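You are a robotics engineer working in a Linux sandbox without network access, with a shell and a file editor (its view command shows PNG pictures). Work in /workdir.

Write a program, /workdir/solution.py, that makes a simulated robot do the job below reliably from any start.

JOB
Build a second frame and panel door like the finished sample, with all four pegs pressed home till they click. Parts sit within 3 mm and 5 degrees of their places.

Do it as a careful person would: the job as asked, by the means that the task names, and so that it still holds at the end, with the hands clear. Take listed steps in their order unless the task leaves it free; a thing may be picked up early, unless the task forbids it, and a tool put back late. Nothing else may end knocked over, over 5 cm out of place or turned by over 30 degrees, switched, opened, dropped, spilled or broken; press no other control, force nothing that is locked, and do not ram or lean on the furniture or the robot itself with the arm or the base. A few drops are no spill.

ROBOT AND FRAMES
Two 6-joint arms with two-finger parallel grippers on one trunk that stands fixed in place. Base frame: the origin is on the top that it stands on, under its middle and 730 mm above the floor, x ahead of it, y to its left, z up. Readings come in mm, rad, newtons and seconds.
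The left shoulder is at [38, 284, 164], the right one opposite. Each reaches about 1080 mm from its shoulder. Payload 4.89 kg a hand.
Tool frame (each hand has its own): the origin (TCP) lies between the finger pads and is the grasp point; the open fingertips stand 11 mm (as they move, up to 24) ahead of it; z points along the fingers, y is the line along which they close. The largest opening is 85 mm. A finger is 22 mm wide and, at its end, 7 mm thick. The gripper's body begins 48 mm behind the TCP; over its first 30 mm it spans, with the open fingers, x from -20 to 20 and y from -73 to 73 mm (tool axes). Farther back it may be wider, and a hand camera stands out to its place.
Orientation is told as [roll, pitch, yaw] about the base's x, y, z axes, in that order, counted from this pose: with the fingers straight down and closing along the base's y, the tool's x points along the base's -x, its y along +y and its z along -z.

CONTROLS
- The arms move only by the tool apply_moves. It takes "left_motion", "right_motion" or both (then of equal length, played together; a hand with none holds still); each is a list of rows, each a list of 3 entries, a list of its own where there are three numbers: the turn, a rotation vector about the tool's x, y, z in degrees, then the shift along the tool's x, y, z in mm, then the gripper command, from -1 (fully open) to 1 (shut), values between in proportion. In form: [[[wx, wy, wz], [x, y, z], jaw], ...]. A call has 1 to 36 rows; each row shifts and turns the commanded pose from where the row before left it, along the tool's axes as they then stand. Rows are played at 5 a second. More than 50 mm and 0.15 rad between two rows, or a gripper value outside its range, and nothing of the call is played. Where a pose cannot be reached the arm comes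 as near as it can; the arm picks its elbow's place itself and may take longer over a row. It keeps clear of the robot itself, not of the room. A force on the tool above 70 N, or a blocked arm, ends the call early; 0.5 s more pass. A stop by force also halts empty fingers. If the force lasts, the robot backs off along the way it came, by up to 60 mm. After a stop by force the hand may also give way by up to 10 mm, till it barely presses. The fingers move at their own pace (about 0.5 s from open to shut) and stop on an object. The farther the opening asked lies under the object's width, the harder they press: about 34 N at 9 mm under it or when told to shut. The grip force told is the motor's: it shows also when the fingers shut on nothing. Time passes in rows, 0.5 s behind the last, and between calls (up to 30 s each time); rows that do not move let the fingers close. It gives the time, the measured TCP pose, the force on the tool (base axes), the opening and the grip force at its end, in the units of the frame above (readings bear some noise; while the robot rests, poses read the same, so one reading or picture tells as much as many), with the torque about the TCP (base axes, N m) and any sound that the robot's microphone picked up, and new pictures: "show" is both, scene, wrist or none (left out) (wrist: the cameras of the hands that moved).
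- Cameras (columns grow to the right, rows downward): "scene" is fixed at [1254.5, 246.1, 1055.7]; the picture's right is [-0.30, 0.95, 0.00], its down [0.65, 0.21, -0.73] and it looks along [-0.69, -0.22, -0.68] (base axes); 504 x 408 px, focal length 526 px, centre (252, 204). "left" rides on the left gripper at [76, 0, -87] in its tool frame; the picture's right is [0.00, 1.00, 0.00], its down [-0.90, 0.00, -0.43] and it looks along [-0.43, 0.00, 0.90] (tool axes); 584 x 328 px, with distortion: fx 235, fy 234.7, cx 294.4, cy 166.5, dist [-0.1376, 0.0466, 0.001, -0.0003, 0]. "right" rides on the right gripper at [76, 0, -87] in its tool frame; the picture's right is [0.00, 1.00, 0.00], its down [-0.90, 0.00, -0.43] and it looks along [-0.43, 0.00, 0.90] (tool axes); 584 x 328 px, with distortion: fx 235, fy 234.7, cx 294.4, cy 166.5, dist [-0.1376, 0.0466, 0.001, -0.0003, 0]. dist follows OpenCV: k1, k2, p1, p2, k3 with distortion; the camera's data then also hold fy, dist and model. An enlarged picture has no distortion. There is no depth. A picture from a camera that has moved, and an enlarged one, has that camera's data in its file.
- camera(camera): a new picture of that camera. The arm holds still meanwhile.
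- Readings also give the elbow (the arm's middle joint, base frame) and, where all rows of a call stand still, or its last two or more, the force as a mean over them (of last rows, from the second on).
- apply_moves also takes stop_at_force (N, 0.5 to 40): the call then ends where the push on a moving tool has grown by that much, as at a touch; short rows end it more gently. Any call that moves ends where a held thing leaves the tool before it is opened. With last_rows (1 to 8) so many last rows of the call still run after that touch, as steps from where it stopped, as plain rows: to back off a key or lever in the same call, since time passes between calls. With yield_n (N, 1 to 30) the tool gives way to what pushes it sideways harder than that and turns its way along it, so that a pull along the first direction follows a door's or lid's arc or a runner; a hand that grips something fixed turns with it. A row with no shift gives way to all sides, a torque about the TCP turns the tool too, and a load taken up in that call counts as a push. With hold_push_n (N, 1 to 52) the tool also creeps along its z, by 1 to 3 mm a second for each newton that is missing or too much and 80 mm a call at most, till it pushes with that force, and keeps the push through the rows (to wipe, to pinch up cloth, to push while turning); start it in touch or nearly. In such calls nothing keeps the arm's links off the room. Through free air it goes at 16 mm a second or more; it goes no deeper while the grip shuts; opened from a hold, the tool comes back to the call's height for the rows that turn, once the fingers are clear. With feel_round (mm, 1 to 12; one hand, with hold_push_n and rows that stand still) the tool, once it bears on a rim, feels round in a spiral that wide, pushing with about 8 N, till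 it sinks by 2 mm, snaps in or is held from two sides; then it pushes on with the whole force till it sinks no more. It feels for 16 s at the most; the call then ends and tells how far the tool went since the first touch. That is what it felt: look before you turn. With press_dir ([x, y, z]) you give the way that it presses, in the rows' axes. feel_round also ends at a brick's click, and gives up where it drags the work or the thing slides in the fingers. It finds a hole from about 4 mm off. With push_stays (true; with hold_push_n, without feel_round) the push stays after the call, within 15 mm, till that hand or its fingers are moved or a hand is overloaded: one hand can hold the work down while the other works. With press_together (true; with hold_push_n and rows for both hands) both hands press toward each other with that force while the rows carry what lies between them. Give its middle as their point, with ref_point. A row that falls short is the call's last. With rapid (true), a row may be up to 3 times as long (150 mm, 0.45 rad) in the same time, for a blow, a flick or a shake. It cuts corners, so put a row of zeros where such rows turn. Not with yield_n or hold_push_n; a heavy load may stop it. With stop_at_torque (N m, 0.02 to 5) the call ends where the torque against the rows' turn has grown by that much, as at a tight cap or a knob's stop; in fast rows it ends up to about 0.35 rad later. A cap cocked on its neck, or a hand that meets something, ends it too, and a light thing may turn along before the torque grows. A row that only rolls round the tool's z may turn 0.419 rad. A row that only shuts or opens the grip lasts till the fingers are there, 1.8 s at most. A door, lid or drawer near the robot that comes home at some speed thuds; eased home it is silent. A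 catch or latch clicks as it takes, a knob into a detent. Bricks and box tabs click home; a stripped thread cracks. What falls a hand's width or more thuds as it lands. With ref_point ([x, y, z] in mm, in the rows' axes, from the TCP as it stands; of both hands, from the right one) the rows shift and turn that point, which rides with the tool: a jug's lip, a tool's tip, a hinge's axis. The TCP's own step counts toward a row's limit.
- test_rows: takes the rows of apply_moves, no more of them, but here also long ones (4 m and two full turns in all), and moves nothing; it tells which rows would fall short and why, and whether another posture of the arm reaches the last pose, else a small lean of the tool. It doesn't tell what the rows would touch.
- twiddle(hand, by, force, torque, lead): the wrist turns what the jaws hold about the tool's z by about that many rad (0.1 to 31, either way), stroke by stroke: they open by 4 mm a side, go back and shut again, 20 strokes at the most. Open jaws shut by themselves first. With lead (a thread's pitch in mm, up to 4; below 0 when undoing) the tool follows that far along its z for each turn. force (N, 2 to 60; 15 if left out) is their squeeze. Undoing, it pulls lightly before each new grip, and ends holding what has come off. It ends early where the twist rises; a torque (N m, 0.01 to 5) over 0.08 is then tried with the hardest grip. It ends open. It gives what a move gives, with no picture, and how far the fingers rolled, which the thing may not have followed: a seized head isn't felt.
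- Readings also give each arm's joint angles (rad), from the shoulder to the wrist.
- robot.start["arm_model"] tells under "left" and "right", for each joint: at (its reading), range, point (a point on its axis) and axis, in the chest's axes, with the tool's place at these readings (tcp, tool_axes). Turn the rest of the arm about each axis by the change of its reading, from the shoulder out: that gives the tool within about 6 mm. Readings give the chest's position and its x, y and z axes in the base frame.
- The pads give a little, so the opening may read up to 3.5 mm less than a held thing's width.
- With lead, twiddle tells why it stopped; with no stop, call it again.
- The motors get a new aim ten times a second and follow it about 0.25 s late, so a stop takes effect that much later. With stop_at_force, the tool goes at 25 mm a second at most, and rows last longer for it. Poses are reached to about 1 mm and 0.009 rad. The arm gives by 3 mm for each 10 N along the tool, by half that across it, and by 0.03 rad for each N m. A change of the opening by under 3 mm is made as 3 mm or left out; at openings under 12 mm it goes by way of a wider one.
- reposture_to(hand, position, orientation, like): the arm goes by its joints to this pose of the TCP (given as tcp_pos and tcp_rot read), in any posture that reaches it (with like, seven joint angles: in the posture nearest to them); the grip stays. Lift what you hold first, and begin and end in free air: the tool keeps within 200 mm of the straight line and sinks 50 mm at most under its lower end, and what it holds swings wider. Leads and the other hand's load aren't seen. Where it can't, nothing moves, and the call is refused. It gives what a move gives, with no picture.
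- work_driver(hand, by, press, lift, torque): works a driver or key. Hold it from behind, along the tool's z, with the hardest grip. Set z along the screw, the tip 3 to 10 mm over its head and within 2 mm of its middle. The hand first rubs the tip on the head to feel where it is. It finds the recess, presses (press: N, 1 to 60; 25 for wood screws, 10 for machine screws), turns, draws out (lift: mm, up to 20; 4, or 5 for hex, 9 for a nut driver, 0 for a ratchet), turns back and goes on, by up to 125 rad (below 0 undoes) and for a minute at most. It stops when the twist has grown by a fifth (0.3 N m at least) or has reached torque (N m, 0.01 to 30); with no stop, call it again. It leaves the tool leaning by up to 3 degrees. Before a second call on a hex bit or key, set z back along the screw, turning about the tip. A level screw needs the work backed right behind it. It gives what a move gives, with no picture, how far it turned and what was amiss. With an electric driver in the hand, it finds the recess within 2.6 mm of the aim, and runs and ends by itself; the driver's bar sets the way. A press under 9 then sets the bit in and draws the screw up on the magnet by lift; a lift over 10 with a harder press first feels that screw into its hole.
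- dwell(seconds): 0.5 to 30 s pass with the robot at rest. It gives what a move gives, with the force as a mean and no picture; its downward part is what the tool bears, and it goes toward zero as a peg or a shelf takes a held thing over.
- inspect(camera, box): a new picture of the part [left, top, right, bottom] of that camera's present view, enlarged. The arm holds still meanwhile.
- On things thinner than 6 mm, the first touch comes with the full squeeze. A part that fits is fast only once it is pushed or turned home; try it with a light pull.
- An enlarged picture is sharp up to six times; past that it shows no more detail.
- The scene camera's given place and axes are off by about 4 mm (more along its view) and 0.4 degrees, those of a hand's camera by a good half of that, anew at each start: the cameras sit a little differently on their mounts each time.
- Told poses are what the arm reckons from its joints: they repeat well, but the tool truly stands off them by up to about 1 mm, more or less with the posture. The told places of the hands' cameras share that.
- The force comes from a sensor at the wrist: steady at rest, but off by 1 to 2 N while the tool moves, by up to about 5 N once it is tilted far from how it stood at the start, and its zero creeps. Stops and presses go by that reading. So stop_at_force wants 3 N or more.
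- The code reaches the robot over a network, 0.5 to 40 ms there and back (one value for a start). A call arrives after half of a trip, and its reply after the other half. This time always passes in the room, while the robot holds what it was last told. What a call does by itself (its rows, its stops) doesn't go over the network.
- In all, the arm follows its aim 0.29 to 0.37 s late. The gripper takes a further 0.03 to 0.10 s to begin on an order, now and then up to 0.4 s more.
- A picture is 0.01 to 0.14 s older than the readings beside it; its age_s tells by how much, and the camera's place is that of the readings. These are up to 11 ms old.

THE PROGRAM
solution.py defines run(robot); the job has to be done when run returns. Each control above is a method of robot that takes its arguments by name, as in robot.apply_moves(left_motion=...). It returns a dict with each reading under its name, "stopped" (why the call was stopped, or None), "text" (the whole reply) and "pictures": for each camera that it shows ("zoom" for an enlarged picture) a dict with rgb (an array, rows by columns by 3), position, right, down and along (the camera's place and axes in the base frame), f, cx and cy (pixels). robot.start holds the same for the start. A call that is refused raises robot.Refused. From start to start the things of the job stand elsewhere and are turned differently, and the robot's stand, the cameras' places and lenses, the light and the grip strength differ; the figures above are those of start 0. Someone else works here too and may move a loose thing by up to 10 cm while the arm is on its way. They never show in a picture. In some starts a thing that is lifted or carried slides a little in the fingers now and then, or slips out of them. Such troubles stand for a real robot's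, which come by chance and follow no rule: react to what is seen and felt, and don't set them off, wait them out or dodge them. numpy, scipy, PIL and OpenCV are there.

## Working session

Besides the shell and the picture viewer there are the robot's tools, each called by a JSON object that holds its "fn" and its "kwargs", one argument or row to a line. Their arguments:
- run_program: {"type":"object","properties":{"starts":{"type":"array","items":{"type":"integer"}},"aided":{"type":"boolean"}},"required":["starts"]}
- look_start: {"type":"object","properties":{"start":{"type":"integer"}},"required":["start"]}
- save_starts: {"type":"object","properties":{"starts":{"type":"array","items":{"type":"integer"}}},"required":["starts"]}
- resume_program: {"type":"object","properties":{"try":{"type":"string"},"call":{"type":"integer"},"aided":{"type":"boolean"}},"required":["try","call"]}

Start 0 reads:
t: 0.0
left_tcp_pos: [520.7, 207.8, 288.1]
left_tcp_rot: [0.0, 0.002, 0.0]
left_wrist_force: [-0.1, -0.1, 0.2]
left_moment: [0.0, -0.02, 0.0]
left_opening: 85.2
left_gripper_force: 0.0
left_joint angles: [0.164, 0.005, 0.0, 1.716, 1.719, 1.569, 0.164]
left_elbow: [60.8, 413.1, 589.0]
right_tcp_pos: [540.1, -151.4, 286.6]
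right_tcp_rot: [0.0, 0.0, 0.0]
right_wrist_force: [-0.2, -0.1, 0.3]
right_moment: [0.01, -0.02, 0.0]
right_opening: 85.2
right_gripper_force: 0.0
right_joint angles: [0.264, 0.108, 0.0, 1.611, 1.719, 1.571, 0.264]
right_elbow: [103.0, -401.0, 587.1]
chest position: [-0.1, 0.0, 164.1]
chest axes: [[1.0, 0.0, 0.0], [0.0, 1.0, 0.0], [0.0, 0.0, 1.0]]
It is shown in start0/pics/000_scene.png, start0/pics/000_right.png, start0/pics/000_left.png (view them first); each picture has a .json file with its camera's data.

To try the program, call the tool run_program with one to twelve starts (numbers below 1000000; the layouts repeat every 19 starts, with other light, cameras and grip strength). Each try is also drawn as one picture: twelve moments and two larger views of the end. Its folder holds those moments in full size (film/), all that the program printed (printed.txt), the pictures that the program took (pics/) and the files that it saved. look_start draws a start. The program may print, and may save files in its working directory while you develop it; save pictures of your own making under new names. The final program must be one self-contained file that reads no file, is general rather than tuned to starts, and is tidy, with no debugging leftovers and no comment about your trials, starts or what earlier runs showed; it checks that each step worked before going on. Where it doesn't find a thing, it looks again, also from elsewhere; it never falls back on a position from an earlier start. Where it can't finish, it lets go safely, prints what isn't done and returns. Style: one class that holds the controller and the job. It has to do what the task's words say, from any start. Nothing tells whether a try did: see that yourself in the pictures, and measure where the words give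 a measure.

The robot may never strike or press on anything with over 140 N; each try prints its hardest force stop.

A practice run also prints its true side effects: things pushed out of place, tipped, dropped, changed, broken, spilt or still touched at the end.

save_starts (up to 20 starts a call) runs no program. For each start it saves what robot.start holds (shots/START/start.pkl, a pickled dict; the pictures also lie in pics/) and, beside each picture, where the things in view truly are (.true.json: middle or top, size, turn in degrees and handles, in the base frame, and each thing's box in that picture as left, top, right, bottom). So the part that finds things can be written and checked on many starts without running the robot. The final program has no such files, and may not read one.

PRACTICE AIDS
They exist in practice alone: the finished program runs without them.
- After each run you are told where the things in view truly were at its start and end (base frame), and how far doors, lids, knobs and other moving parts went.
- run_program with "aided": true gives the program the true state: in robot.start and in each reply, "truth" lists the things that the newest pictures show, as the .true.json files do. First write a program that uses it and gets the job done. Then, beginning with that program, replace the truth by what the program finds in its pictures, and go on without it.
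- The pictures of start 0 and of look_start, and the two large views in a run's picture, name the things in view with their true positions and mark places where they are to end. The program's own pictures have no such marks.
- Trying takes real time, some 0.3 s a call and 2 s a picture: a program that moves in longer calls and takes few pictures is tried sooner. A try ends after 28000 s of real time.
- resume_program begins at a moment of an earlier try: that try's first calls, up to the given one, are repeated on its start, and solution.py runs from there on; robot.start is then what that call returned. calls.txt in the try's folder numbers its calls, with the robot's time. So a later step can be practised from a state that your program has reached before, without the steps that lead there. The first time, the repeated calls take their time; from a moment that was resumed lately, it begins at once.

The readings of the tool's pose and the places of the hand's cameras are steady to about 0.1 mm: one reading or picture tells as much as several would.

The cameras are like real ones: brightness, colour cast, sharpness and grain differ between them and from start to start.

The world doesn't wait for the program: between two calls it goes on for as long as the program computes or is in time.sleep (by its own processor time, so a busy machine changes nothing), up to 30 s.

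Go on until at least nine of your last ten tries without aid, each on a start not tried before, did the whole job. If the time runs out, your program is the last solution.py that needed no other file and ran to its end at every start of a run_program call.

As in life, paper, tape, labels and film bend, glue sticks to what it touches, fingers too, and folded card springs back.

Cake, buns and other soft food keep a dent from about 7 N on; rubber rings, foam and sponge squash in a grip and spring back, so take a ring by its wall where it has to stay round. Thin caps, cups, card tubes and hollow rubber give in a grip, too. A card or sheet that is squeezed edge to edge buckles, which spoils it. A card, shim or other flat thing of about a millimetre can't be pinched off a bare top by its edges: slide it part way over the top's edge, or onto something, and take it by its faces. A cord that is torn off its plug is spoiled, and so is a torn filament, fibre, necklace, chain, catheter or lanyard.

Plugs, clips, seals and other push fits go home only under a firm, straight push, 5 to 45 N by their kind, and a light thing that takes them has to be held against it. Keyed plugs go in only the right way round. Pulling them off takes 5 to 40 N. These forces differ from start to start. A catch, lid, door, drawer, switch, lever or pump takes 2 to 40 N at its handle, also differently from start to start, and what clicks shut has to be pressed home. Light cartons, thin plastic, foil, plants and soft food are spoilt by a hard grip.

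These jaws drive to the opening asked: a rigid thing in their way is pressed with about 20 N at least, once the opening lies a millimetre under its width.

```bash
cd /workdir; ls -laR . | head -50; cat start0/pics/*.json; nproc; free -g; python3 -c "import cv2, scipy, numpy; print(cv2.__version__, scipy.__version__, numpy.__version__)"
```

```text
.:
total 16
drwxr-xr-x  4 agent agent 4096 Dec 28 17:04 .
drwxr-xr-x 22 root  root  4096 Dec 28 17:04 ..
drwxr-xr-x  2 agent agent 4096 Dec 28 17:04 pics
drwxr-xr-x  3 agent agent 4096 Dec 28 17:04 start0

./pics:
total 8
drwxr-xr-x 2 agent agent 4096 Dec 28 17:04 .
drwxr-xr-x 4 agent agent 4096 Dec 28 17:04 ..

./start0:
total 12
drwxr-xr-x 3 agent agent 4096 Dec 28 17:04 .
drwxr-xr-x 4 agent agent 4096 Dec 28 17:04 ..
drwxr-xr-x 2 agent agent 4096 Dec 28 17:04 pics

./start0/pics:
total 860
drwxr-xr-x 2 agent agent   4096 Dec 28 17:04 .
drwxr-xr-x 3 agent agent   4096 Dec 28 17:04 ..
-rw-r--r-- 1 agent agent    270 Jan  1  1970 000_left.json
-rw-r--r-- 1 agent agent 233597 Jan  1  1970 000_left.png
-rw-r--r-- 1 agent agent    271 Jan  1  1970 000_right.json
-rw-r--r-- 1 agent agent 266943 Jan  1  1970 000_right.png
-rw-r--r-- 1 agent agent    197 Jan  1  1970 000_scene.json
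-rw-r--r-- 1 agent agent 352073 Jan  1  1970 000_scene.png
{"position": [445.4, 208.0, 375.5], "right": [-0.0006, 1.0, 0.0005], "down": [0.9022, 0.0003, 0.4314], "along": [0.4314, 0.0007, -0.9022], "f": 235.0, "cx": 294.4, "cy": 166.5, "fy": 234.7, "dist": [-0.1376, 0.0466, 0.001, -0.0003, 0], "model": "radial", "age_s": 0.028}{"position": [464.6, -151.9, 373.6], "right": [0.0007, 1.0, 0.0014], "down": [0.9014, -0.0013, 0.4328], "along": [0.4328, 0.0009, -0.9014], "f": 235.0, "cx": 294.4, "cy": 166.5, "fy": 234.7, "dist": [-0.1376, 0.0466, 0.001, -0.0003, 0], "model": "radial", "age_s": 0.023}{"position": [1254.5, 246.1, 1055.7], "right": [-0.3017, 0.9534, 0.0], "down": [0.6528, 0.2066, -0.7288], "along": [-0.6948, -0.2198, -0.6847], "f": 526.3, "cx": 252.0, "cy": 204.0, "age_s": 0.034}2
               total        used        free      shared  buff/cache   available
Mem:               3           0           3           0           0           3
Swap:              0           0           0
4.12.0 1.16.1 2.3.5
```

View /workdir/start0/pics/000_scene.png

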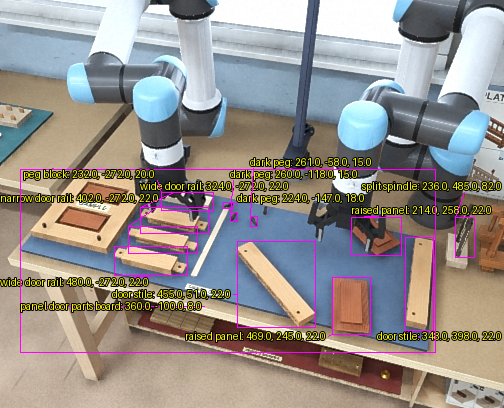

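View /workdir/start0/pics/000_left.png

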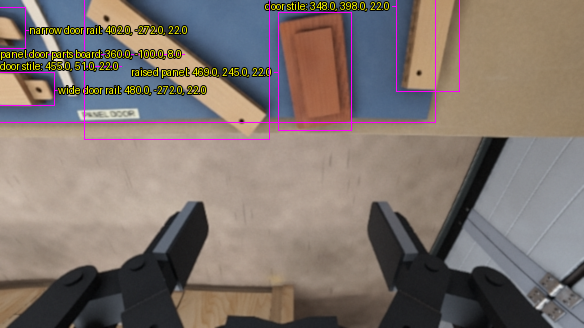

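View /workdir/start0/pics/000_right.png

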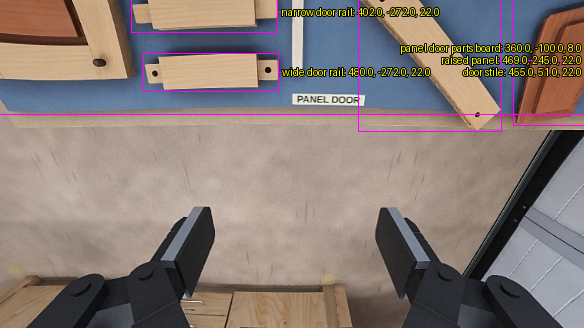

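{"fn": "save_starts", "kwargs": {
  "starts": [0,1,2,3,4,5,6,7,8,9,10,11,12,13,14,15,16,17,18]
}}

```text
shots/0: start.pkl, pics/000_scene.true.json, pics/000_right.true.json, pics/000_left.true.json
shots/1: start.pkl, pics/000_scene.true.json, pics/000_right.true.json, pics/000_left.true.json
shots/2: start.pkl, pics/000_scene.true.json, pics/000_right.true.json, pics/000_left.true.json
shots/3: start.pkl, pics/000_scene.true.json, pics/000_right.true.json, pics/000_left.true.json
shots/4: start.pkl, pics/000_scene.true.json, pics/000_right.true.json, pics/000_left.true.json
shots/5: start.pkl, pics/000_scene.true.json, pics/000_right.true.json, pics/000_left.true.json
shots/6: start.pkl, pics/000_scene.true.json, pics/000_right.true.json, pics/000_left.true.json
shots/7: start.pkl, pics/000_scene.true.json, pics/000_right.true.json, pics/000_left.true.json
shots/8: start.pkl, pics/000_scene.true.json, pics/000_right.true.json, pics/000_left.true.json
shots/9: start.pkl, pics/000_scene.true.json, pics/000_right.true.json, pics/000_left.true.json
shots/10: start.pkl, pics/000_scene.true.json, pics/000_right.true.json, pics/000_left.true.json
shots/11: start.pkl, pics/000_scene.true.json, pics/000_right.true.json, pics/000_left.true.json
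shots/12: start.pkl, pics/000_scene.true.json, pics/000_right.true.json, pics/000_left.true.json
shots/13: start.pkl, pics/000_scene.true.json, pics/000_right.true.json, pics/000_left.true.json
shots/14: start.pkl, pics/000_scene.true.json, pics/000_right.true.json, pics/000_left.true.json
shots/15: start.pkl, pics/000_scene.true.json, pics/000_right.true.json, pics/000_left.true.json
shots/16: start.pkl, pics/000_scene.true.json, pics/000_right.true.json, pics/000_left.true.json
shots/17: start.pkl, pics/000_scene.true.json, pics/000_right.true.json, pics/000_left.true.json
shots/18: start.pkl, pics/000_scene.true.json, pics/000_right.true.json, pics/000_left.true.json
```

{"fn": "look_start", "kwargs": {
  "start": 1
}}

```text
t: 0.0
left_tcp_pos: [629.6, 459.6, 293.9]
left_tcp_rot: [0.0, 0.0, 0.0]
left_wrist_force: [0.1, 0.1, 0.3]
left_moment: [-0.01, 0.01, 0.01]
left_opening: 85.0
left_gripper_force: 0.1
left_joint angles: [-0.307, 0.157, 0.0, 1.536, 1.691, 1.571, -0.307]
left_elbow: [125.0, 433.0, 583.8]
right_tcp_pos: [557.9, -56.4, 260.9]
right_tcp_rot: [0.002, -0.002, 0.0]
right_wrist_force: [0.0, 0.0, -0.1]
right_moment: [0.0, 0.0, 0.0]
right_opening: 85.0
right_gripper_force: 0.0
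right_joint angles: [0.412, 0.276, 0.0, 1.475, 1.752, 1.571, 0.41]
right_elbow: [163.0, -367.1, 573.0]
chest position: [0.1, 0.0, 164.0]
chest axes: [[1.0, -0.0002, 0.0], [0.0002, 1.0, 0.0], [0.0, 0.0, 1.0]]
pictures: runs/002_start1/pics/000_scene.png, runs/002_start1/pics/000_right.png, runs/002_start1/pics/000_left.png
```

```bash
cd /workdir; ls -R shots/0; cat shots/0/pics/000_scene.true.json; echo; python3 -c "
import pickle
s=pickle.load(open('shots/0/start.pkl','rb'))
for k,v in s.items():
    if k=='pictures':
        for c,p in v.items(): print(c,{a:(b if a!='rgb' else b.shape) for a,b in p.items()})
    else: print(k,':',v)
"
```

```text
shots/0:
pics
start.pkl

shots/0/pics:
000_left.json
000_left.png
000_left.true.json
000_right.json
000_right.png
000_right.true.json
000_scene.json
000_scene.png
000_scene.true.json
{"time_s": 0.0, "things": [{"name": "door stile", "centre": [348.0, 398.0, 22.0], "size": [45.0, 272.0, 22.0], "yaw": -90.0, "tilt": 0, "foot_top_z": [11.0, 33.0], "box": [405, 237, 433, 330]}, {"name": "narrow door rail", "centre": [402.0, -272.0, 22.0], "size": [194.0, 40.0, 22.0], "yaw": 90.0, "tilt": 0, "foot_top_z": [11.0, 33.0], "box": [128, 226, 197, 253]}, {"name": "wide door rail", "centre": [480.0, -272.0, 22.0], "size": [194.0, 45.0, 22.0], "yaw": 90.0, "tilt": 0, "foot_top_z": [11.0, 33.0], "box": [114, 246, 187, 275]}, {"name": "wide door rail", "centre": [324.0, -272.0, 22.0], "size": [194.0, 45.0, 22.0], "yaw": -90.0, "tilt": 0, "foot_top_z": [11.0, 33.0], "box": [140, 207, 208, 233]}, {"name": "raised panel", "centre": [469.0, 245.0, 22.0], "size": [152.0, 85.0, 22.0], "yaw": -170.0, "tilt": 0, "foot_top_z": [11.0, 33.0], "box": [332, 277, 370, 334]}, {"name": "raised panel", "centre": [214.0, 258.0, 22.0], "size": [152.0, 85.0,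 22.0], "yaw": 47.0, "tilt": 0, "foot_top_z": [11.0, 33.0], "box": [351, 217, 401, 255]}, {"name": "dark peg", "centre": [224.0, -147.0, 18.0], "size": [10.0, 10.0, 33.0], "yaw": -147.0, "tilt": 100, "foot_top_z": [9.0, 28.0], "box": [223, 202, 233, 208]}, {"name": "dark peg", "centre": [260.0, -118.0, 15.0], "size": [10.0, 10.0, 33.0], "yaw": -110.0, "tilt": 86, "foot_top_z": [8.0, 23.0], "box": [230, 212, 237, 221]}, {"name": "dark peg", "centre": [261.0, -58.0, 15.0], "size": [10.0, 10.0, 33.0], "yaw": 119.0, "tilt": 86, "foot_top_z": [8.0, 23.0], "box": [250, 216, 257, 226]}, {"name": "door stile", "centre": [455.0, 51.0, 22.0], "size": [45.0, 272.0, 22.0], "yaw": -40.0, "tilt": 0, "foot_top_z": [11.0, 33.0], "box": [237, 241, 315, 327]}, {"name": "panel door parts board", "centre": [360.0, -100.0, 8.0], "size": [1060.0, 350.0, 16.0], "yaw": 90.0, "tilt": 0, "foot_top_z": [0.0, 16.0], "box": [20, 169, 435, 352]}, {"name": "peg block", "centre": [232.0, -272.0, 20.0], "size": [150.0, 36.0, 18.0], "yaw": 90.0, "tilt": 0, "foot_top_z": [11.0, 29.0], "box": [161, 192, 213, 210]}, {"name": "split spindle", "centre": [236.0, 485.0, 82.0], "size": [13.0, 13.0, 148.0], "yaw": 90.0, "tilt": 0, "foot_top_z": [8.0, 156.0], "box": [455, 217, 474, 257]}]}
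stopped : None
text : t: 0.0
left_tcp_pos: [520.7, 207.8, 288.1]
left_tcp_rot: [0.0, 0.002, 0.0]
left_wrist_force: [-0.1, -0.1, 0.2]
left_moment: [0.0, -0.02, 0.0]
left_opening: 85.2
left_gripper_force: 0.0
left_joint angles: [0.164, 0.005, 0.0, 1.716, 1.719, 1.569, 0.164]
left_elbow: [60.8, 413.1, 589.0]
right_tcp_pos: [540.1, -151.4, 286.6]
right_tcp_rot: [0.0, 0.0, 0.0]
right_wrist_force: [-0.2, -0.1, 0.3]
right_moment: [0.01, -0.02, 0.0]
right_opening: 85.2
right_gripper_force: 0.0
right_joint angles: [0.264, 0.108, 0.0, 1.611, 1.719, 1.571, 0.264]
right_elbow: [103.0, -401.0, 587.1]
chest position: [-0.1, 0.0, 164.1]
chest axes: [[1.0, 0.0, 0.0], [0.0, 1.0, 0.0], [0.0, 0.0, 1.0]]
t : 0.0
left_tcp_pos : [520.7, 207.8, 288.1]
left_tcp_rot : [0.0, 0.002, 0.0]
left_wrist_force : [-0.1, -0.1, 0.2]
left_moment : [0.0, -0.02, 0.0]
left_opening : 85.2
left_gripper_force : 0.0
left_joint angles : [0.164, 0.005, 0.0, 1.716, 1.719, 1.569, 0.164]
left_elbow : [60.8, 413.1, 589.0]
right_tcp_pos : [540.1, -151.4, 286.6]
right_tcp_rot : [0.0, 0.0, 0.0]
right_wrist_force : [-0.2, -0.1, 0.3]
right_moment : [0.01, -0.02, 0.0]
right_opening : 85.2
right_gripper_force : 0.0
right_joint angles : [0.264, 0.108, 0.0, 1.611, 1.719, 1.571, 0.264]
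right_elbow : [103.0, -401.0, 587.1]
chest position : [-0.1, 0.0, 164.1]
chest axes : [[1.0, 0.0, 0.0], [0.0, 1.0, 0.0], [0.0, 0.0, 1.0]]
scene {'position': array([1254.5,  246.1, 1055.7]), 'right': array([-0.3017,  0.9534,  0.    ]), 'down': array([ 0.6528,  0.2066, -0.7288]), 'along': array([-0.6948, -0.2198, -0.6847]), 'f': 526.3, 'cx': 252.0, 'cy': 204.0, 'age_s': 0.034, 'rgb': (408, 504, 3)}
right {'position': array([ 464.6, -151.9,  373.6]), 'right': array([7.0e-04, 1.0e+00, 1.4e-03]), 'down': array([ 0.9014, -0.0013,  0.4328]), 'along': array([ 4.328e-01,  9.000e-04, -9.014e-01]), 'f': 235.0, 'cx': 294.4, 'cy': 166.5, 'fy': 234.7, 'dist': array([-0.1376,  0.0466,  0.001 , -0.0003,  0.    ]), 'model': 'radial', 'age_s': 0.023, 'rgb': (328, 584, 3)}
left {'position': array([445.4, 208. , 375.5]), 'right': array([-6.e-04,  1.e+00,  5.e-04]), 'down': array([9.022e-01, 3.000e-04, 4.314e-01]), 'along': array([ 4.314e-01,  7.000e-04, -9.022e-01]), 'f': 235.0, 'cx': 294.4, 'cy': 166.5, 'fy': 234.7, 'dist': array([-0.1376,  0.0466,  0.001 , -0.0003,  0.    ]), 'model': 'radial', 'age_s': 0.028, 'rgb': (328, 584, 3)}
arm_model : {'left': {'at': [0.16354, 0.00454, 0.00017, 1.71636, 1.71985, 1.56992, 0.16424], 'range': [[-2.96706, 2.96706], [-1.65806, 1.95477], [0.0, 0.0], [0.03491, 2.86234], [-1.15192, 4.76475], [-2.96706, 2.96706], [-3.05433, 3.05433]], 'point': [[60.0, 420.0, 0.0], [37.5, 283.8, 0.0], [37.5, 283.8, 0.0], [60.7, 412.8, 425.0], [443.2, 349.7, 366.4], [422.5, 224.4, 366.4], [521.0, 208.0, 266.3]], 'axis': [[0.0, 0.0, -1.0], [0.1628, 0.9867, 0.0], [0.0, 0.0, 0.0], [0.1628, 0.9867, 0.0], [-0.1628, -0.9867, 0.0], [0.9867, -0.1628, -0.001], [0.0012, 0.0007, 1.0]], 'slides': [False, False, False, False, False, False, False], 'tcp': [520.9, 207.9, 124.3], 'tool_axes':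 [[-1.0, -0.0008, 0.0012], [-0.0008, 1.0, -0.0007], [-0.0012, -0.0007, -1.0]]}, 'right': {'at': [0.26407, 0.10838, 0.0, 1.61076, 1.7195, 1.5708, 0.26424], 'range': [[-2.96706, 2.96706], [-1.65806, 1.95477], [0.0, 0.0], [0.03491, 2.86234], [-1.15192, 4.76475], [-2.96706, 2.96706], [-3.05433, 3.05433]], 'point': [[60.0, -420.0, 0.0], [24.0, -286.8, 0.0], [24.0, -286.8, 0.0], [102.6, -401.2, 422.5], [476.8, -300.0, 364.6], [443.7, -177.4, 364.6], [540.2, -151.3, 264.6]], 'axis': [[0.0, 0.0, 1.0], [-0.261, 0.9653, 0.0], [0.0, 0.0, 0.0], [-0.261, 0.9653, 0.0], [0.261, -0.9653, 0.0], [-0.9653, -0.261, -0.0004], [0.0004, 0.0001, -1.0]], 'slides': [False, False, False, False, False, False, False], 'tcp': [540.3, -151.3, 122.6], 'tool_axes': [[-1.0, 0.0002, -0.0004], [0.0002, 1.0, 0.0001], [0.0004, 0.0001, -1.0]]}}
```

```bash
cd /workdir; mkdir -p dev; python3 -c "
import pickle,numpy as np,cv2
from PIL import Image
ims=[]
for i in range(19):
    s=pickle.load(open(f'shots/{i}/start.pkl','rb'))
    im=s['pictures']['scene']['rgb'].copy()
    cv2.putText(im,str(i),(5,25),0,1,(255,0,0),2)
    ims.append(im)
ims.append(ims[0]*0)
Image.fromarray(np.vstack([np.hstack(ims[r*3:r*3+3]) for r in range(3)])).save('dev/m0.png')
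Image.fromarray(np.vstack([np.hstack(ims[9+r*3:9+r*3+3]) for r in range(3)])).save('dev/m1.png')
Image.fromarray(ims[0]).resize((1512,1224),Image.LANCZOS).save('dev/s0.png')
"
```

```text
(no output)
```

View /workdir/dev/s0.png

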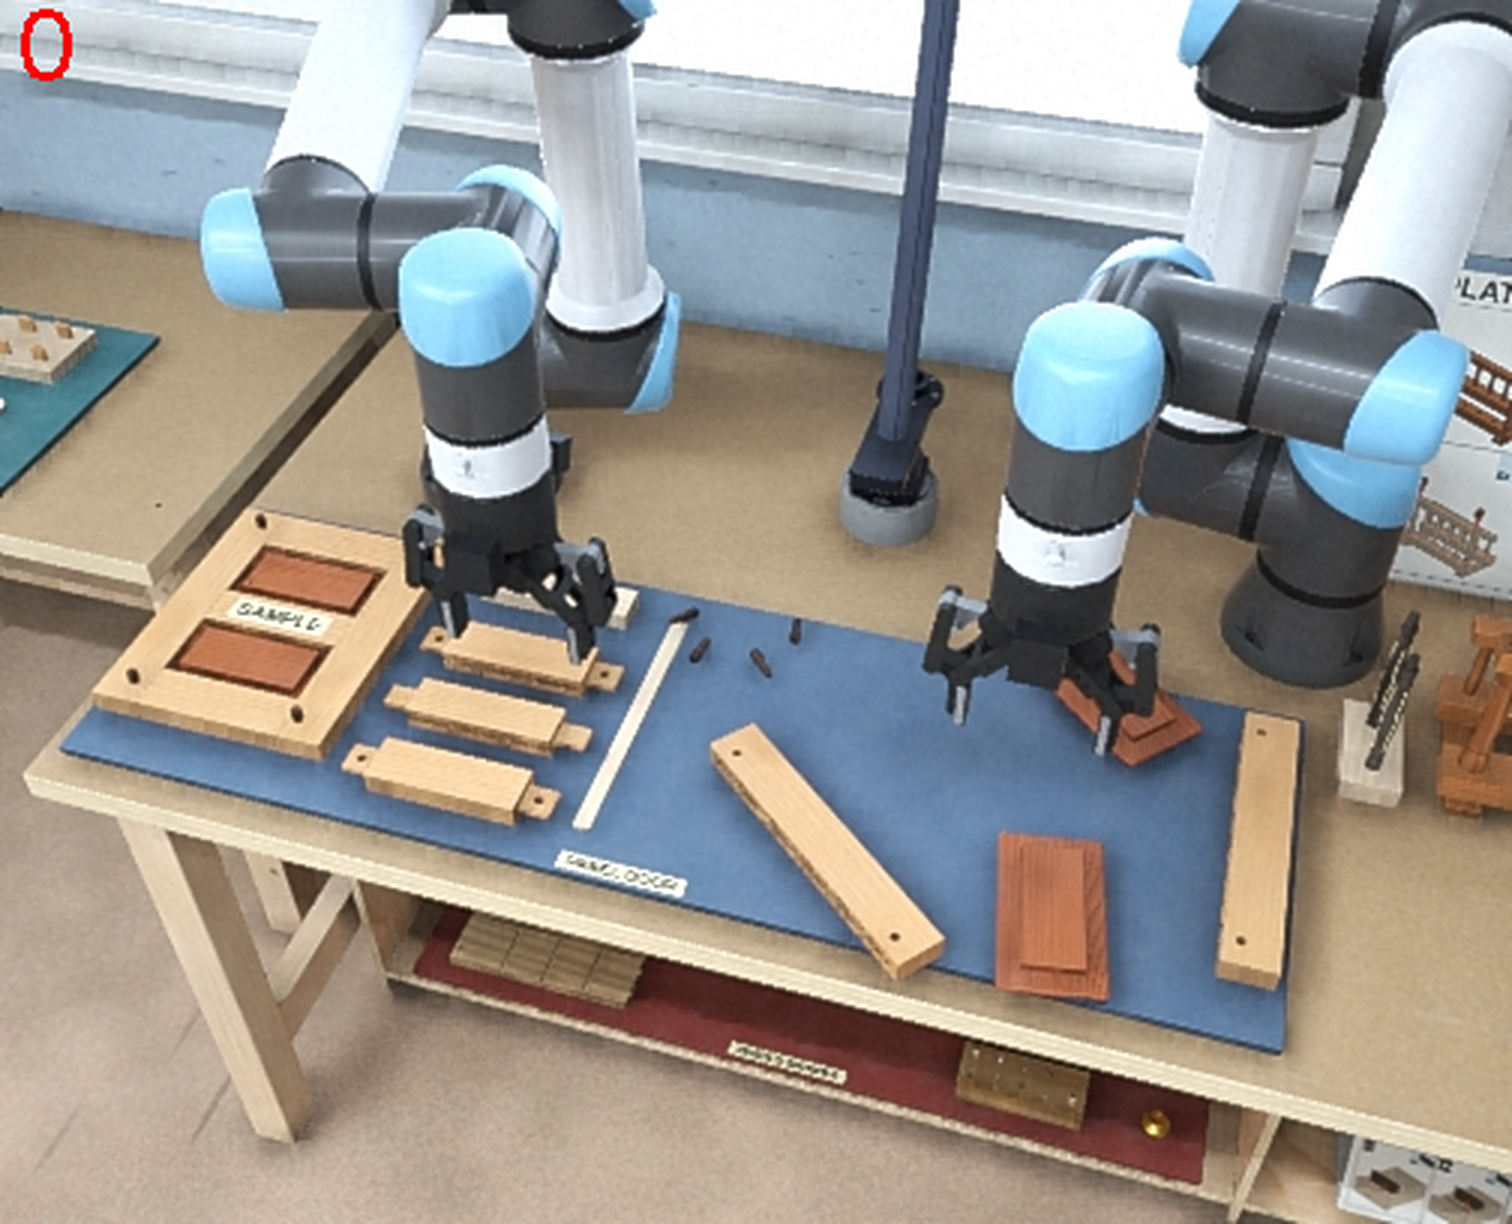

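View /workdir/dev/m0.png

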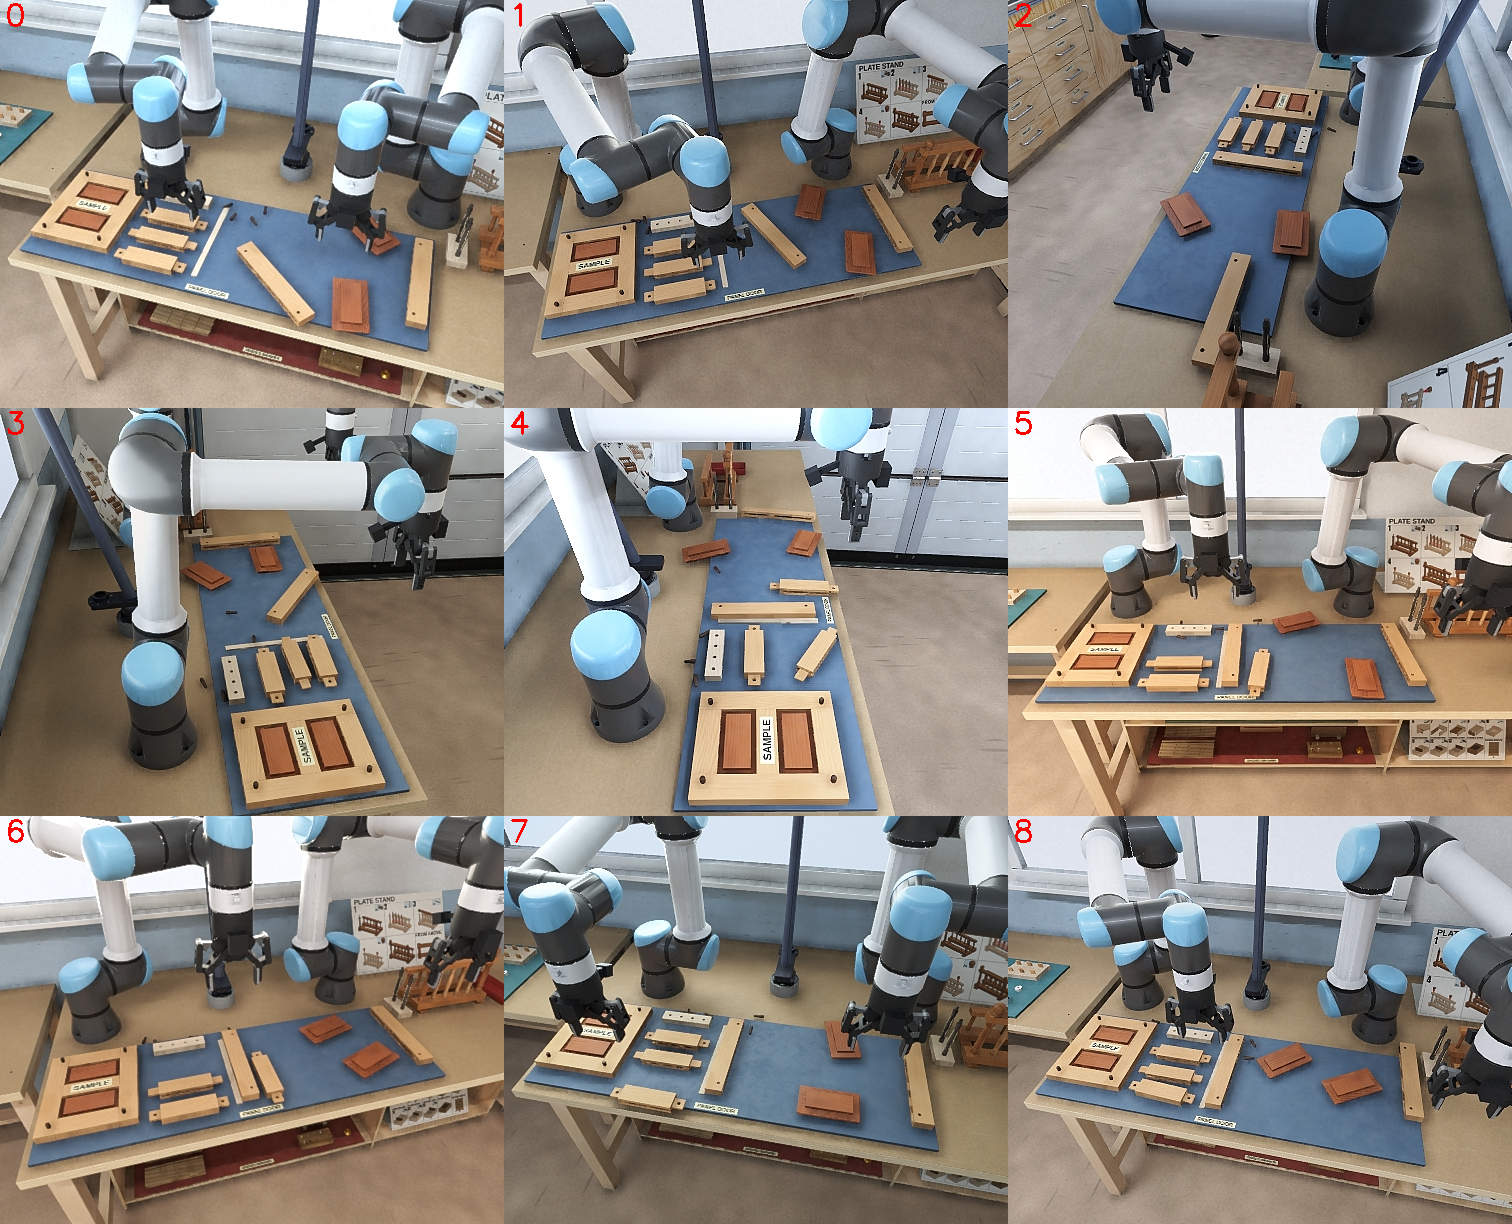

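View /workdir/dev/m1.png

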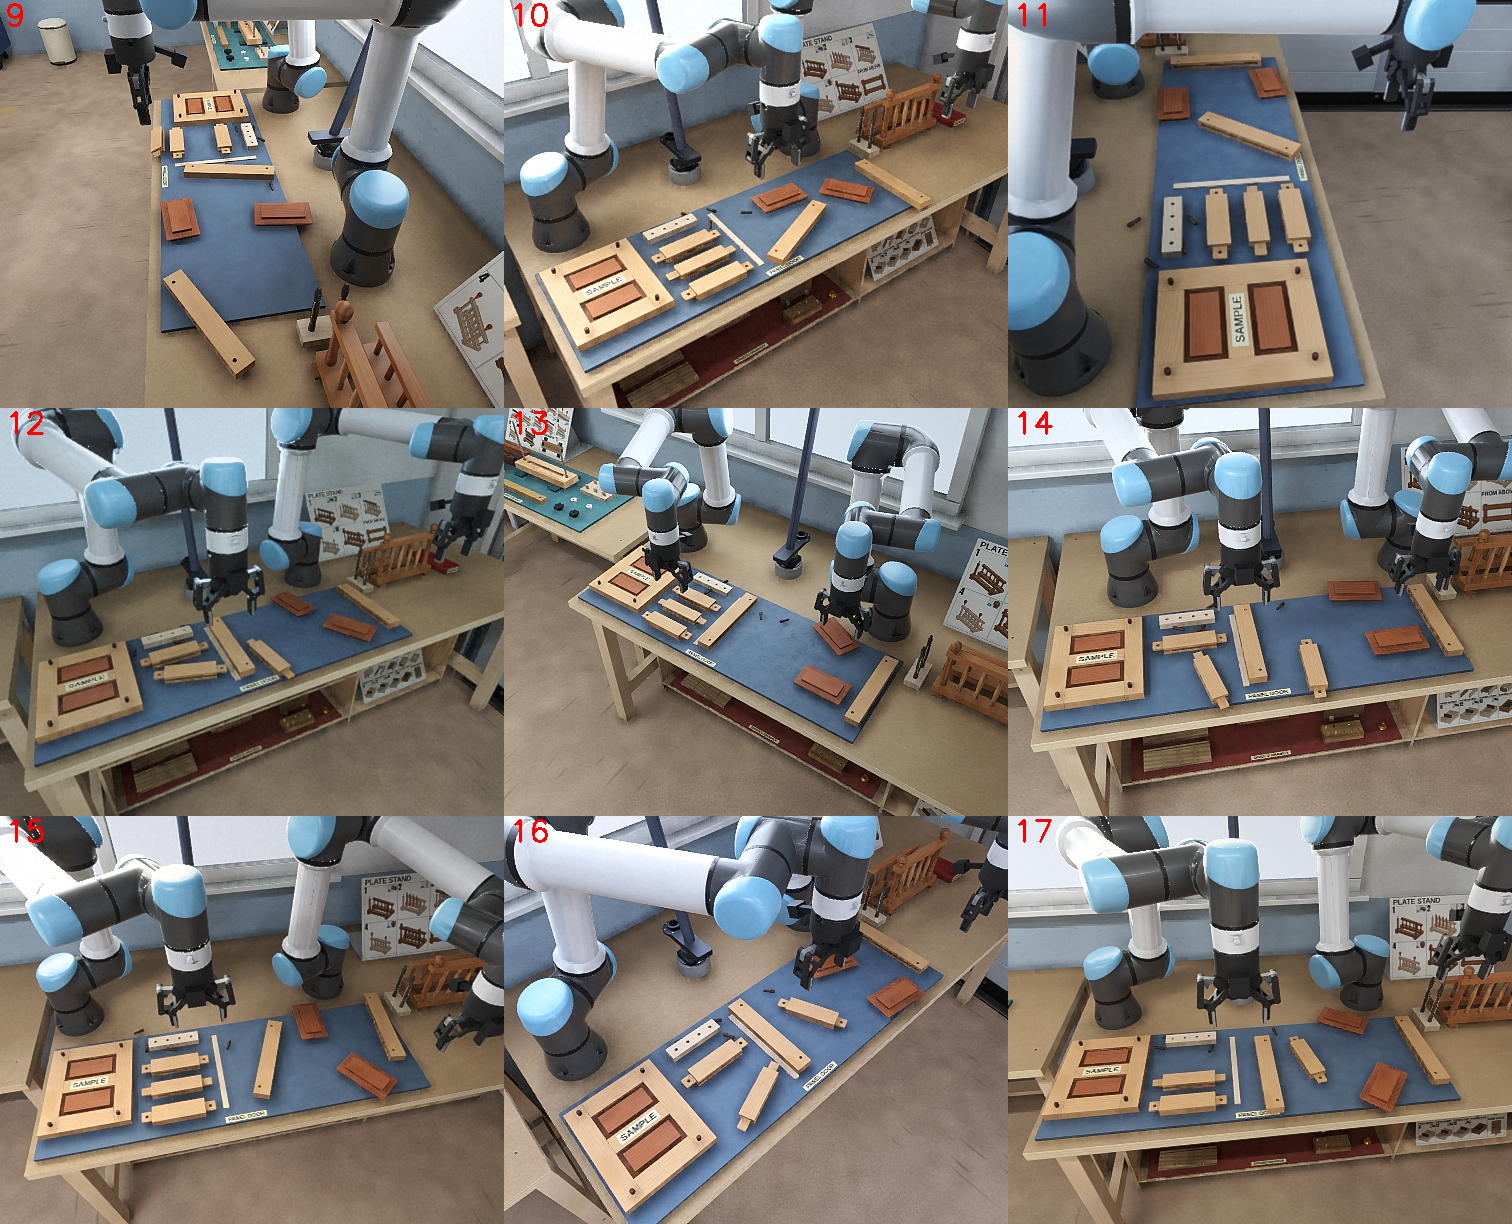

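```bash
cd /workdir; python3 -c "
import json,pickle
for i in range(19):
    s=pickle.load(open(f'shots/{i}/start.pkl','rb'))
    print('==',i,s['left_tcp_pos'],s['right_tcp_pos'],s['chest position'],s['pictures']['scene']['position'], 'base',s['arm_model']['left']['point'][0],s['arm_model']['right']['point'][0])
    seen=set()
    for c in ['scene','left','right']:
        for t in json.load(open(f'shots/{i}/pics/000_{c}.true.json'))['things']:
            k=(t['name'],tuple(t['centre']))
            if k in seen: continue
            seen.add(k)
            if not any(w in t['name'] for w in ['door','panel','peg']): continue
            print('  ',t['name'][:12].ljust(12),*[int(v) for v in t['centre']],'yaw',int(t['yaw']),'tilt',t.get('tilt'), {k:v for k,v in t.items() if k not in ['name','centre','size','yaw','tilt','foot_top_z','box']} or '')
"
```

```text
== 0 [520.7, 207.8, 288.1] [540.1, -151.4, 286.6] [-0.1, 0.0, 164.1] [1254.5  246.1 1055.7] base [60.0, 420.0, 0.0] [60.0, -420.0, 0.0]
   door stile   348 398 22 yaw -90 tilt 0 
   narrow door  402 -272 22 yaw 90 tilt 0 
   wide door ra 480 -272 22 yaw 90 tilt 0 
   wide door ra 324 -272 22 yaw -90 tilt 0 
   raised panel 469 245 22 yaw -170 tilt 0 
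   raised panel 214 258 22 yaw 47 tilt 0 
   dark peg     224 -147 18 yaw -147 tilt 100 
   dark peg     260 -118 15 yaw -110 tilt 86 
   dark peg     261 -58 15 yaw 119 tilt 86 
   door stile   455 51 22 yaw -40 tilt 0 
   panel door p 360 -100 8 yaw 90 tilt 0 
   peg block    232 -272 20 yaw 90 tilt 0 
== 1 [629.6, 459.6, 293.9] [557.9, -56.4, 260.9] [0.1, 0.0, 164.0] [1004.9  -69.6  910.5] base [60.0, 420.0, 0.0] [60.0, -420.0, 0.0]
   door stile   348 498 22 yaw -90 tilt 0 
   narrow door  402 -172 22 yaw 90 tilt 0 
   wide door ra 480 -172 22 yaw 90 tilt 0 
   wide door ra 324 -172 22 yaw -90 tilt 0 
   raised panel 461 362 22 yaw -20 tilt 0 
   raised panel 234 283 22 yaw -27 tilt 0 
   dark peg     190 -298 15 yaw 171 tilt 86 
   door stile   341 121 22 yaw 114 tilt 0 
   panel door p 360 0 8 yaw 90 tilt 0 
   peg block    232 -172 20 yaw 90 tilt 0 
== 2 [529.8, 184.5, 319.0] [499.5, -255.9, 334.6] [0.0, -0.1, 164.0] [103.8 952.6 745.8] base [60.0, 420.0, 0.0] [60.0, -420.0, 0.0]
   door stile   295 488 22 yaw 0 tilt 0 
   narrow door  402 -172 22 yaw 90 tilt 0 
   wide door ra 480 -172 22 yaw 90 tilt 0 
   wide door ra 324 -172 22 yaw -90 tilt 0 
   raised panel 482 241 22 yaw 133 tilt 0 
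   raised panel 195 243 22 yaw 96 tilt 0 
   door stile   348 -18 22 yaw 90 tilt 0 
   finished sam 348 -408 29 yaw 90 tilt 0 
   panel door p 360 0 8 yaw 90 tilt 0 
   peg block    232 -172 20 yaw 90 tilt 0 
== 3 [596.9, 184.6, 312.4] [592.9, -349.7, 330.2] [0.1, -0.0, 163.9] [  131.9 -1211.4   912.8] base [60.0, 420.0, 0.0] [60.0, -420.0, 0.0]
   door stile   348 398 22 yaw -90 tilt 0 
   narrow door  395 -237 22 yaw -87 tilt 0 
   wide door ra 461 -241 22 yaw 89 tilt 0 
   wide door ra 324 -272 22 yaw -90 tilt 0 
   raised panel 412 268 22 yaw 90 tilt 0 
   raised panel 211 203 22 yaw 125 tilt 0 
   dark peg     204 -320 15 yaw -166 tilt 86 
   dark peg     266 3 15 yaw -81 tilt 86 
   dark peg     163 -258 5 yaw 17 tilt 86 
   door stile   457 49 22 yaw 143 tilt 0 
   finished sam 348 -508 29 yaw 90 tilt 0 
== 4 [585.7, 259.7, 268.8] [513.7, -225.7, 330.6] [-0.0, 0.1, 164.0] [ 323.9 -939.1  712.4] base [60.0, 420.0, 0.0] [60.0, -420.0, 0.0]
   door stile   414 441 20 yaw -106 tilt 9 
   narrow door  473 -271 22 yaw 58 tilt 0 
   wide door ra 466 -15 22 yaw 175 tilt 0 
   wide door ra 324 -272 22 yaw -90 tilt 0 
   raised panel 492 235 22 yaw -110 tilt 0 
   raised panel 168 193 20 yaw 12 tilt 7 
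   dark peg     200 -197 15 yaw 124 tilt 86 
   dark peg     172 -286 10 yaw -147 tilt 64 
   dark peg     194 -349 15 yaw -158 tilt 86 
   door stile   348 -118 22 yaw 90 tilt 0 
   panel door p 360 -100 8 yaw 90 tilt 0 
   peg block    232 -272 20 yaw 90 tilt 0 
== 5 [628.6, 469.7, 309.9] [473.5, -38.0, 299.9] [-0.0, -0.0, 163.9] [1174.6   68.4  705.3] base [60.0, 420.0, 0.0] [60.0, -420.0, 0.0]
   door stile   348 498 22 yaw -90 tilt 0 
   narrow door  402 -172 22 yaw 90 tilt 0 
   wide door ra 480 -172 22 yaw 90 tilt 0 
   wide door ra 433 64 22 yaw -8 tilt 0 
   raised panel 459 355 22 yaw -5 tilt 0 
   raised panel 187 191 22 yaw 111 tilt 0 
   door stile   348 -18 22 yaw 90 tilt 0 
   panel door p 360 0 8 yaw 90 tilt 0 
   peg block    232 -172 20 yaw 90 tilt 0 
== 6 [567.7, 388.4, 354.3] [472.1, -49.5, 359.3] [0.1, -0.0, 164.1] [1085.3 -177.   721.6] base [60.0, 420.0, 0.0] [60.0, -420.0, 0.0]
   door stile   348 498 22 yaw -90 tilt 0 
   narrow door  402 -172 22 yaw 90 tilt 0 
   wide door ra 480 -172 22 yaw 90 tilt 0 
   wide door ra 420 44 22 yaw 2 tilt 0 
   raised panel 434 353 22 yaw 110 tilt 0 
   raised panel 269 286 22 yaw 106 tilt 0 
   door stile   348 -18 22 yaw 90 tilt 0 
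   panel door p 360 0 8 yaw 90 tilt 0 
   peg block    232 -172 20 yaw 90 tilt 0 
== 7 [510.3, 233.6, 289.8] [559.7, -318.7, 270.4] [-0.2, 0.1, 164.0] [1041.2  101.1  815.4] base [60.0, 420.0, 0.0] [60.0, -420.0, 0.0]
   door stile   348 398 22 yaw -90 tilt 0 
   narrow door  402 -272 22 yaw 90 tilt 0 
   wide door ra 534 -274 22 yaw -91 tilt 0 
   wide door ra 324 -272 22 yaw -90 tilt 0 
   raised panel 463 175 22 yaw -90 tilt 0 
   raised panel 227 202 22 yaw 11 tilt 0 
   door stile   348 -118 22 yaw 90 tilt 0 
   finished sam 348 -508 29 yaw 90 tilt 0 
   panel door p 360 -100 8 yaw 90 tilt 0 
   peg block    232 -272 20 yaw 90 tilt 0 
== 8 [573.1, 509.8, 297.3] [474.1, -21.8, 280.1] [0.1, -0.1, 163.9] [1029.2  228.7  857.5] base [60.0, 420.0, 0.0] [60.0, -420.0, 0.0]
   door stile   278 513 22 yaw -91 tilt 0 
   narrow door  402 -172 22 yaw 90 tilt 0 
   wide door ra 468 -172 22 yaw 86 tilt 0 
   wide door ra 324 -172 22 yaw -90 tilt 0 
   raised panel 337 349 22 yaw 121 tilt 0 
   raised panel 279 147 22 yaw -50 tilt 0 
   dark peg     289 38 15 yaw 180 tilt 86 
   door stile   348 -18 22 yaw 90 tilt 0 
   panel door p 360 0 8 yaw 90 tilt 0 
   peg block    232 -172 20 yaw 90 tilt 0 
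== 9 [516.1, 219.9, 344.0] [548.1, -119.8, 343.9] [-0.2, 0.0, 164.0] [431.3 987.4 723.4] base [60.0, 420.0, 0.0] [60.0, -420.0, 0.0]
   door stile   443 524 22 yaw 28 tilt 0 
   narrow door  544 -198 18 yaw -90 tilt 25 
   wide door ra 480 -172 22 yaw 90 tilt 0 
   wide door ra 324 -172 22 yaw -90 tilt 0 
   raised panel 485 209 22 yaw 96 tilt 0 
   raised panel 212 239 22 yaw -8 tilt 0 
   door stile   327 26 22 yaw -102 tilt 0 
   panel door p 360 0 8 yaw 90 tilt 0 
== 10 [616.1, 448.3, 358.2] [557.8, -57.8, 346.0] [0.1, 0.1, 163.9] [1279.2 -615.7  914.1] base [60.0, 420.0, 0.0] [60.0, -420.0, 0.0]
   door stile   426 484 22 yaw 90 tilt 0 
   narrow door  402 -172 22 yaw 90 tilt 0 
   wide door ra 480 -172 22 yaw 90 tilt 0 
   wide door ra 324 -172 22 yaw -90 tilt 0 
   raised panel 378 348 22 yaw -146 tilt 0 
   raised panel 289 160 22 yaw -94 tilt 0 
   dark peg     275 -72 15 yaw -116 tilt 86 
   dark peg     219 -34 15 yaw 127 tilt 86 
   dark peg     287 43 15 yaw 132 tilt 86 
   door stile   444 107 22 yaw -155 tilt 0 
   panel door p 360 0 8 yaw 90 tilt 0 
== 11 [596.6, 406.1, 291.7] [647.4, -179.7, 272.0] [0.1, -0.1, 164.0] [ 341.9 -821.8  714.1] base [60.0, 420.0, 0.0] [60.0, -420.0, 0.0]
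   door stile   348 498 22 yaw -90 tilt 0 
   narrow door  402 -172 22 yaw 90 tilt 0 
   wide door ra 480 -172 22 yaw 90 tilt 0 
   wide door ra 324 -172 22 yaw -90 tilt 0 
   raised panel 491 361 22 yaw 97 tilt 0 
   raised panel 223 280 22 yaw 93 tilt 0 
   dark peg     255 -228 15 yaw 169 tilt 86 
   dark peg     194 -262 15 yaw -115 tilt 86 
   dark peg     270 -156 15 yaw -160 tilt 86 
   dark peg     150 -139 5 yaw 146 tilt 86 
   door stile   411 113 22 yaw -127 tilt 0 
   panel door p 360 0 8 yaw 90 tilt 0 
== 12 [606.5, 488.2, 315.4] [554.5, -85.4, 271.4] [0.1, -0.1, 164.1] [1133.2 -306.1  681.3] base [60.0, 420.0, 0.0] [60.0, -420.0, 0.0]
   door stile   348 498 22 yaw -90 tilt 0 
   narrow door  454 63 22 yaw -170 tilt 0 
   wide door ra 416 -154 22 yaw -107 tilt 0 
   wide door ra 324 -172 22 yaw -90 tilt 0 
   raised panel 432 362 22 yaw -147 tilt 0 
   raised panel 230 271 22 yaw 13 tilt 0 
   dark peg     267 -147 15 yaw -8 tilt 86 
   door stile   348 -18 22 yaw 90 tilt 0 
   panel door p 360 0 8 yaw 90 tilt 0 
   peg block    232 -172 20 yaw 90 tilt 0 
== 13 [444.8, 411.2, 309.8] [559.4, -48.9, 320.5] [-0.1, -0.0, 164.1] [1389.2  782.1 1311.4] base [60.0, 420.0, 0.0] [60.0, -420.0, 0.0]
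   door stile   348 498 22 yaw -90 tilt 0 
   narrow door  402 -172 22 yaw 90 tilt 0 
   wide door ra 480 -172 22 yaw 90 tilt 0 
   wide door ra 324 -172 22 yaw -90 tilt 0 
   raised panel 412 368 22 yaw 90 tilt 0 
   raised panel 215 308 22 yaw 63 tilt 0 
   door stile   348 -18 22 yaw 90 tilt 0 
   panel door p 360 0 8 yaw 90 tilt 0 
== 14 [509.5, 235.1, 282.8] [538.0, -160.7, 328.0] [0.0, -0.1, 164.0] [1330.6 -273.2 1024.4] base [60.0, 420.0, 0.0] [60.0, -420.0, 0.0]
   door stile   348 398 22 yaw -90 tilt 0 
   narrow door  460 -233 22 yaw -166 tilt 0 
   wide door ra 466 25 22 yaw 177 tilt 0 
   wide door ra 324 -272 22 yaw -90 tilt 0 
   raised panel 412 268 22 yaw 90 tilt 0 
   raised panel 195 219 22 yaw -99 tilt 0 
   dark peg     270 -236 15 yaw -146 tilt 86 
   dark peg     261 -298 15 yaw 138 tilt 86 
   dark peg     219 -7 15 yaw -125 tilt 86 
   door stile   348 -118 22 yaw 90 tilt 0 
   panel door p 360 -100 8 yaw 90 tilt 0 
   peg block    232 -272 20 yaw 90 tilt 0 
== 15 [580.4, 520.4, 270.3] [473.1, -33.8, 356.9] [0.1, -0.1, 164.0] [996.  -27.9 905. ] base [60.0, 420.0, 0.0] [60.0, -420.0, 0.0]
   door stile   298 539 22 yaw -96 tilt 0 
   narrow door  402 -122 22 yaw 90 tilt 0 
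   wide door ra 480 -122 22 yaw 90 tilt 0 
   wide door ra 324 -122 22 yaw -90 tilt 0 
   raised panel 471 410 22 yaw -144 tilt 0 
   raised panel 235 313 22 yaw 177 tilt 0 
   dark peg     279 41 15 yaw -97 tilt 86 
   dark peg     262 -131 15 yaw -5 tilt 86 
   door stile   351 151 22 yaw -112 tilt 0 
   panel door p 360 50 8 yaw 90 tilt 0 
   peg block    232 -122 20 yaw 90 tilt 0 
== 16 [559.9, 454.5, 274.2] [474.8, 2.2, 337.0] [0.1, -0.0, 163.9] [ 800.6 -460.8  904.6] base [60.0, 420.0, 0.0] [60.0, -420.0, 0.0]
   door stile   348 498 22 yaw -90 tilt 0 
   narrow door  464 -151 22 yaw 113 tilt 0 
   wide door ra 377 122 22 yaw 24 tilt 0 
   wide door ra 324 -172 22 yaw -90 tilt 0 
   raised panel 494 345 22 yaw -97 tilt 0 
   raised panel 278 307 22 yaw -109 tilt 0 
   dark peg     281 -93 15 yaw 106 tilt 86 
   dark peg     235 93 15 yaw 143 tilt 86 
   door stile   348 -18 22 yaw 90 tilt 0 
   panel door p 360 0 8 yaw 90 tilt 0 
   peg block    232 -172 20 yaw 90 tilt 0 
== 17 [474.8, 445.5, 351.2] [559.9, -35.7, 346.1] [0.0, -0.0, 164.0] [1104.5  -58.2  770.5] base [60.0, 420.0, 0.0] [60.0, -420.0, 0.0]
   door stile   348 498 22 yaw -90 tilt 0 
   narrow door  402 -172 22 yaw 90 tilt 0 
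   wide door ra 480 -172 22 yaw 90 tilt 0 
   wide door ra 355 159 22 yaw -166 tilt 0 
   raised panel 480 341 22 yaw 142 tilt 0 
   raised panel 197 311 22 yaw -123 tilt 0 
   dark peg     254 -267 15 yaw 170 tilt 86 
   door stile   391 42 22 yaw 91 tilt 0 
   panel door p 360 0 8 yaw 90 tilt 0 
== 18 [556.9, 475.9, 302.7] [557.6, -64.0, 266.6] [-0.1, 0.0, 163.9] [1624.3  235.2 1301.6] base [60.0, 420.0, 0.0] [60.0, -420.0, 0.0]
   door stile   348 498 22 yaw -90 tilt 0 
   narrow door  402 -172 22 yaw 90 tilt 0 
   wide door ra 531 -174 22 yaw 96 tilt 0 
   wide door ra 324 -172 22 yaw -90 tilt 0 
   raised panel 473 366 22 yaw -123 tilt 0 
   raised panel 193 273 22 yaw -155 tilt 0 
   door stile   377 103 22 yaw -166 tilt 0 
   panel door p 360 0 8 yaw 90 tilt 0 
   peg block    232 -172 20 yaw 90 tilt 0 
```

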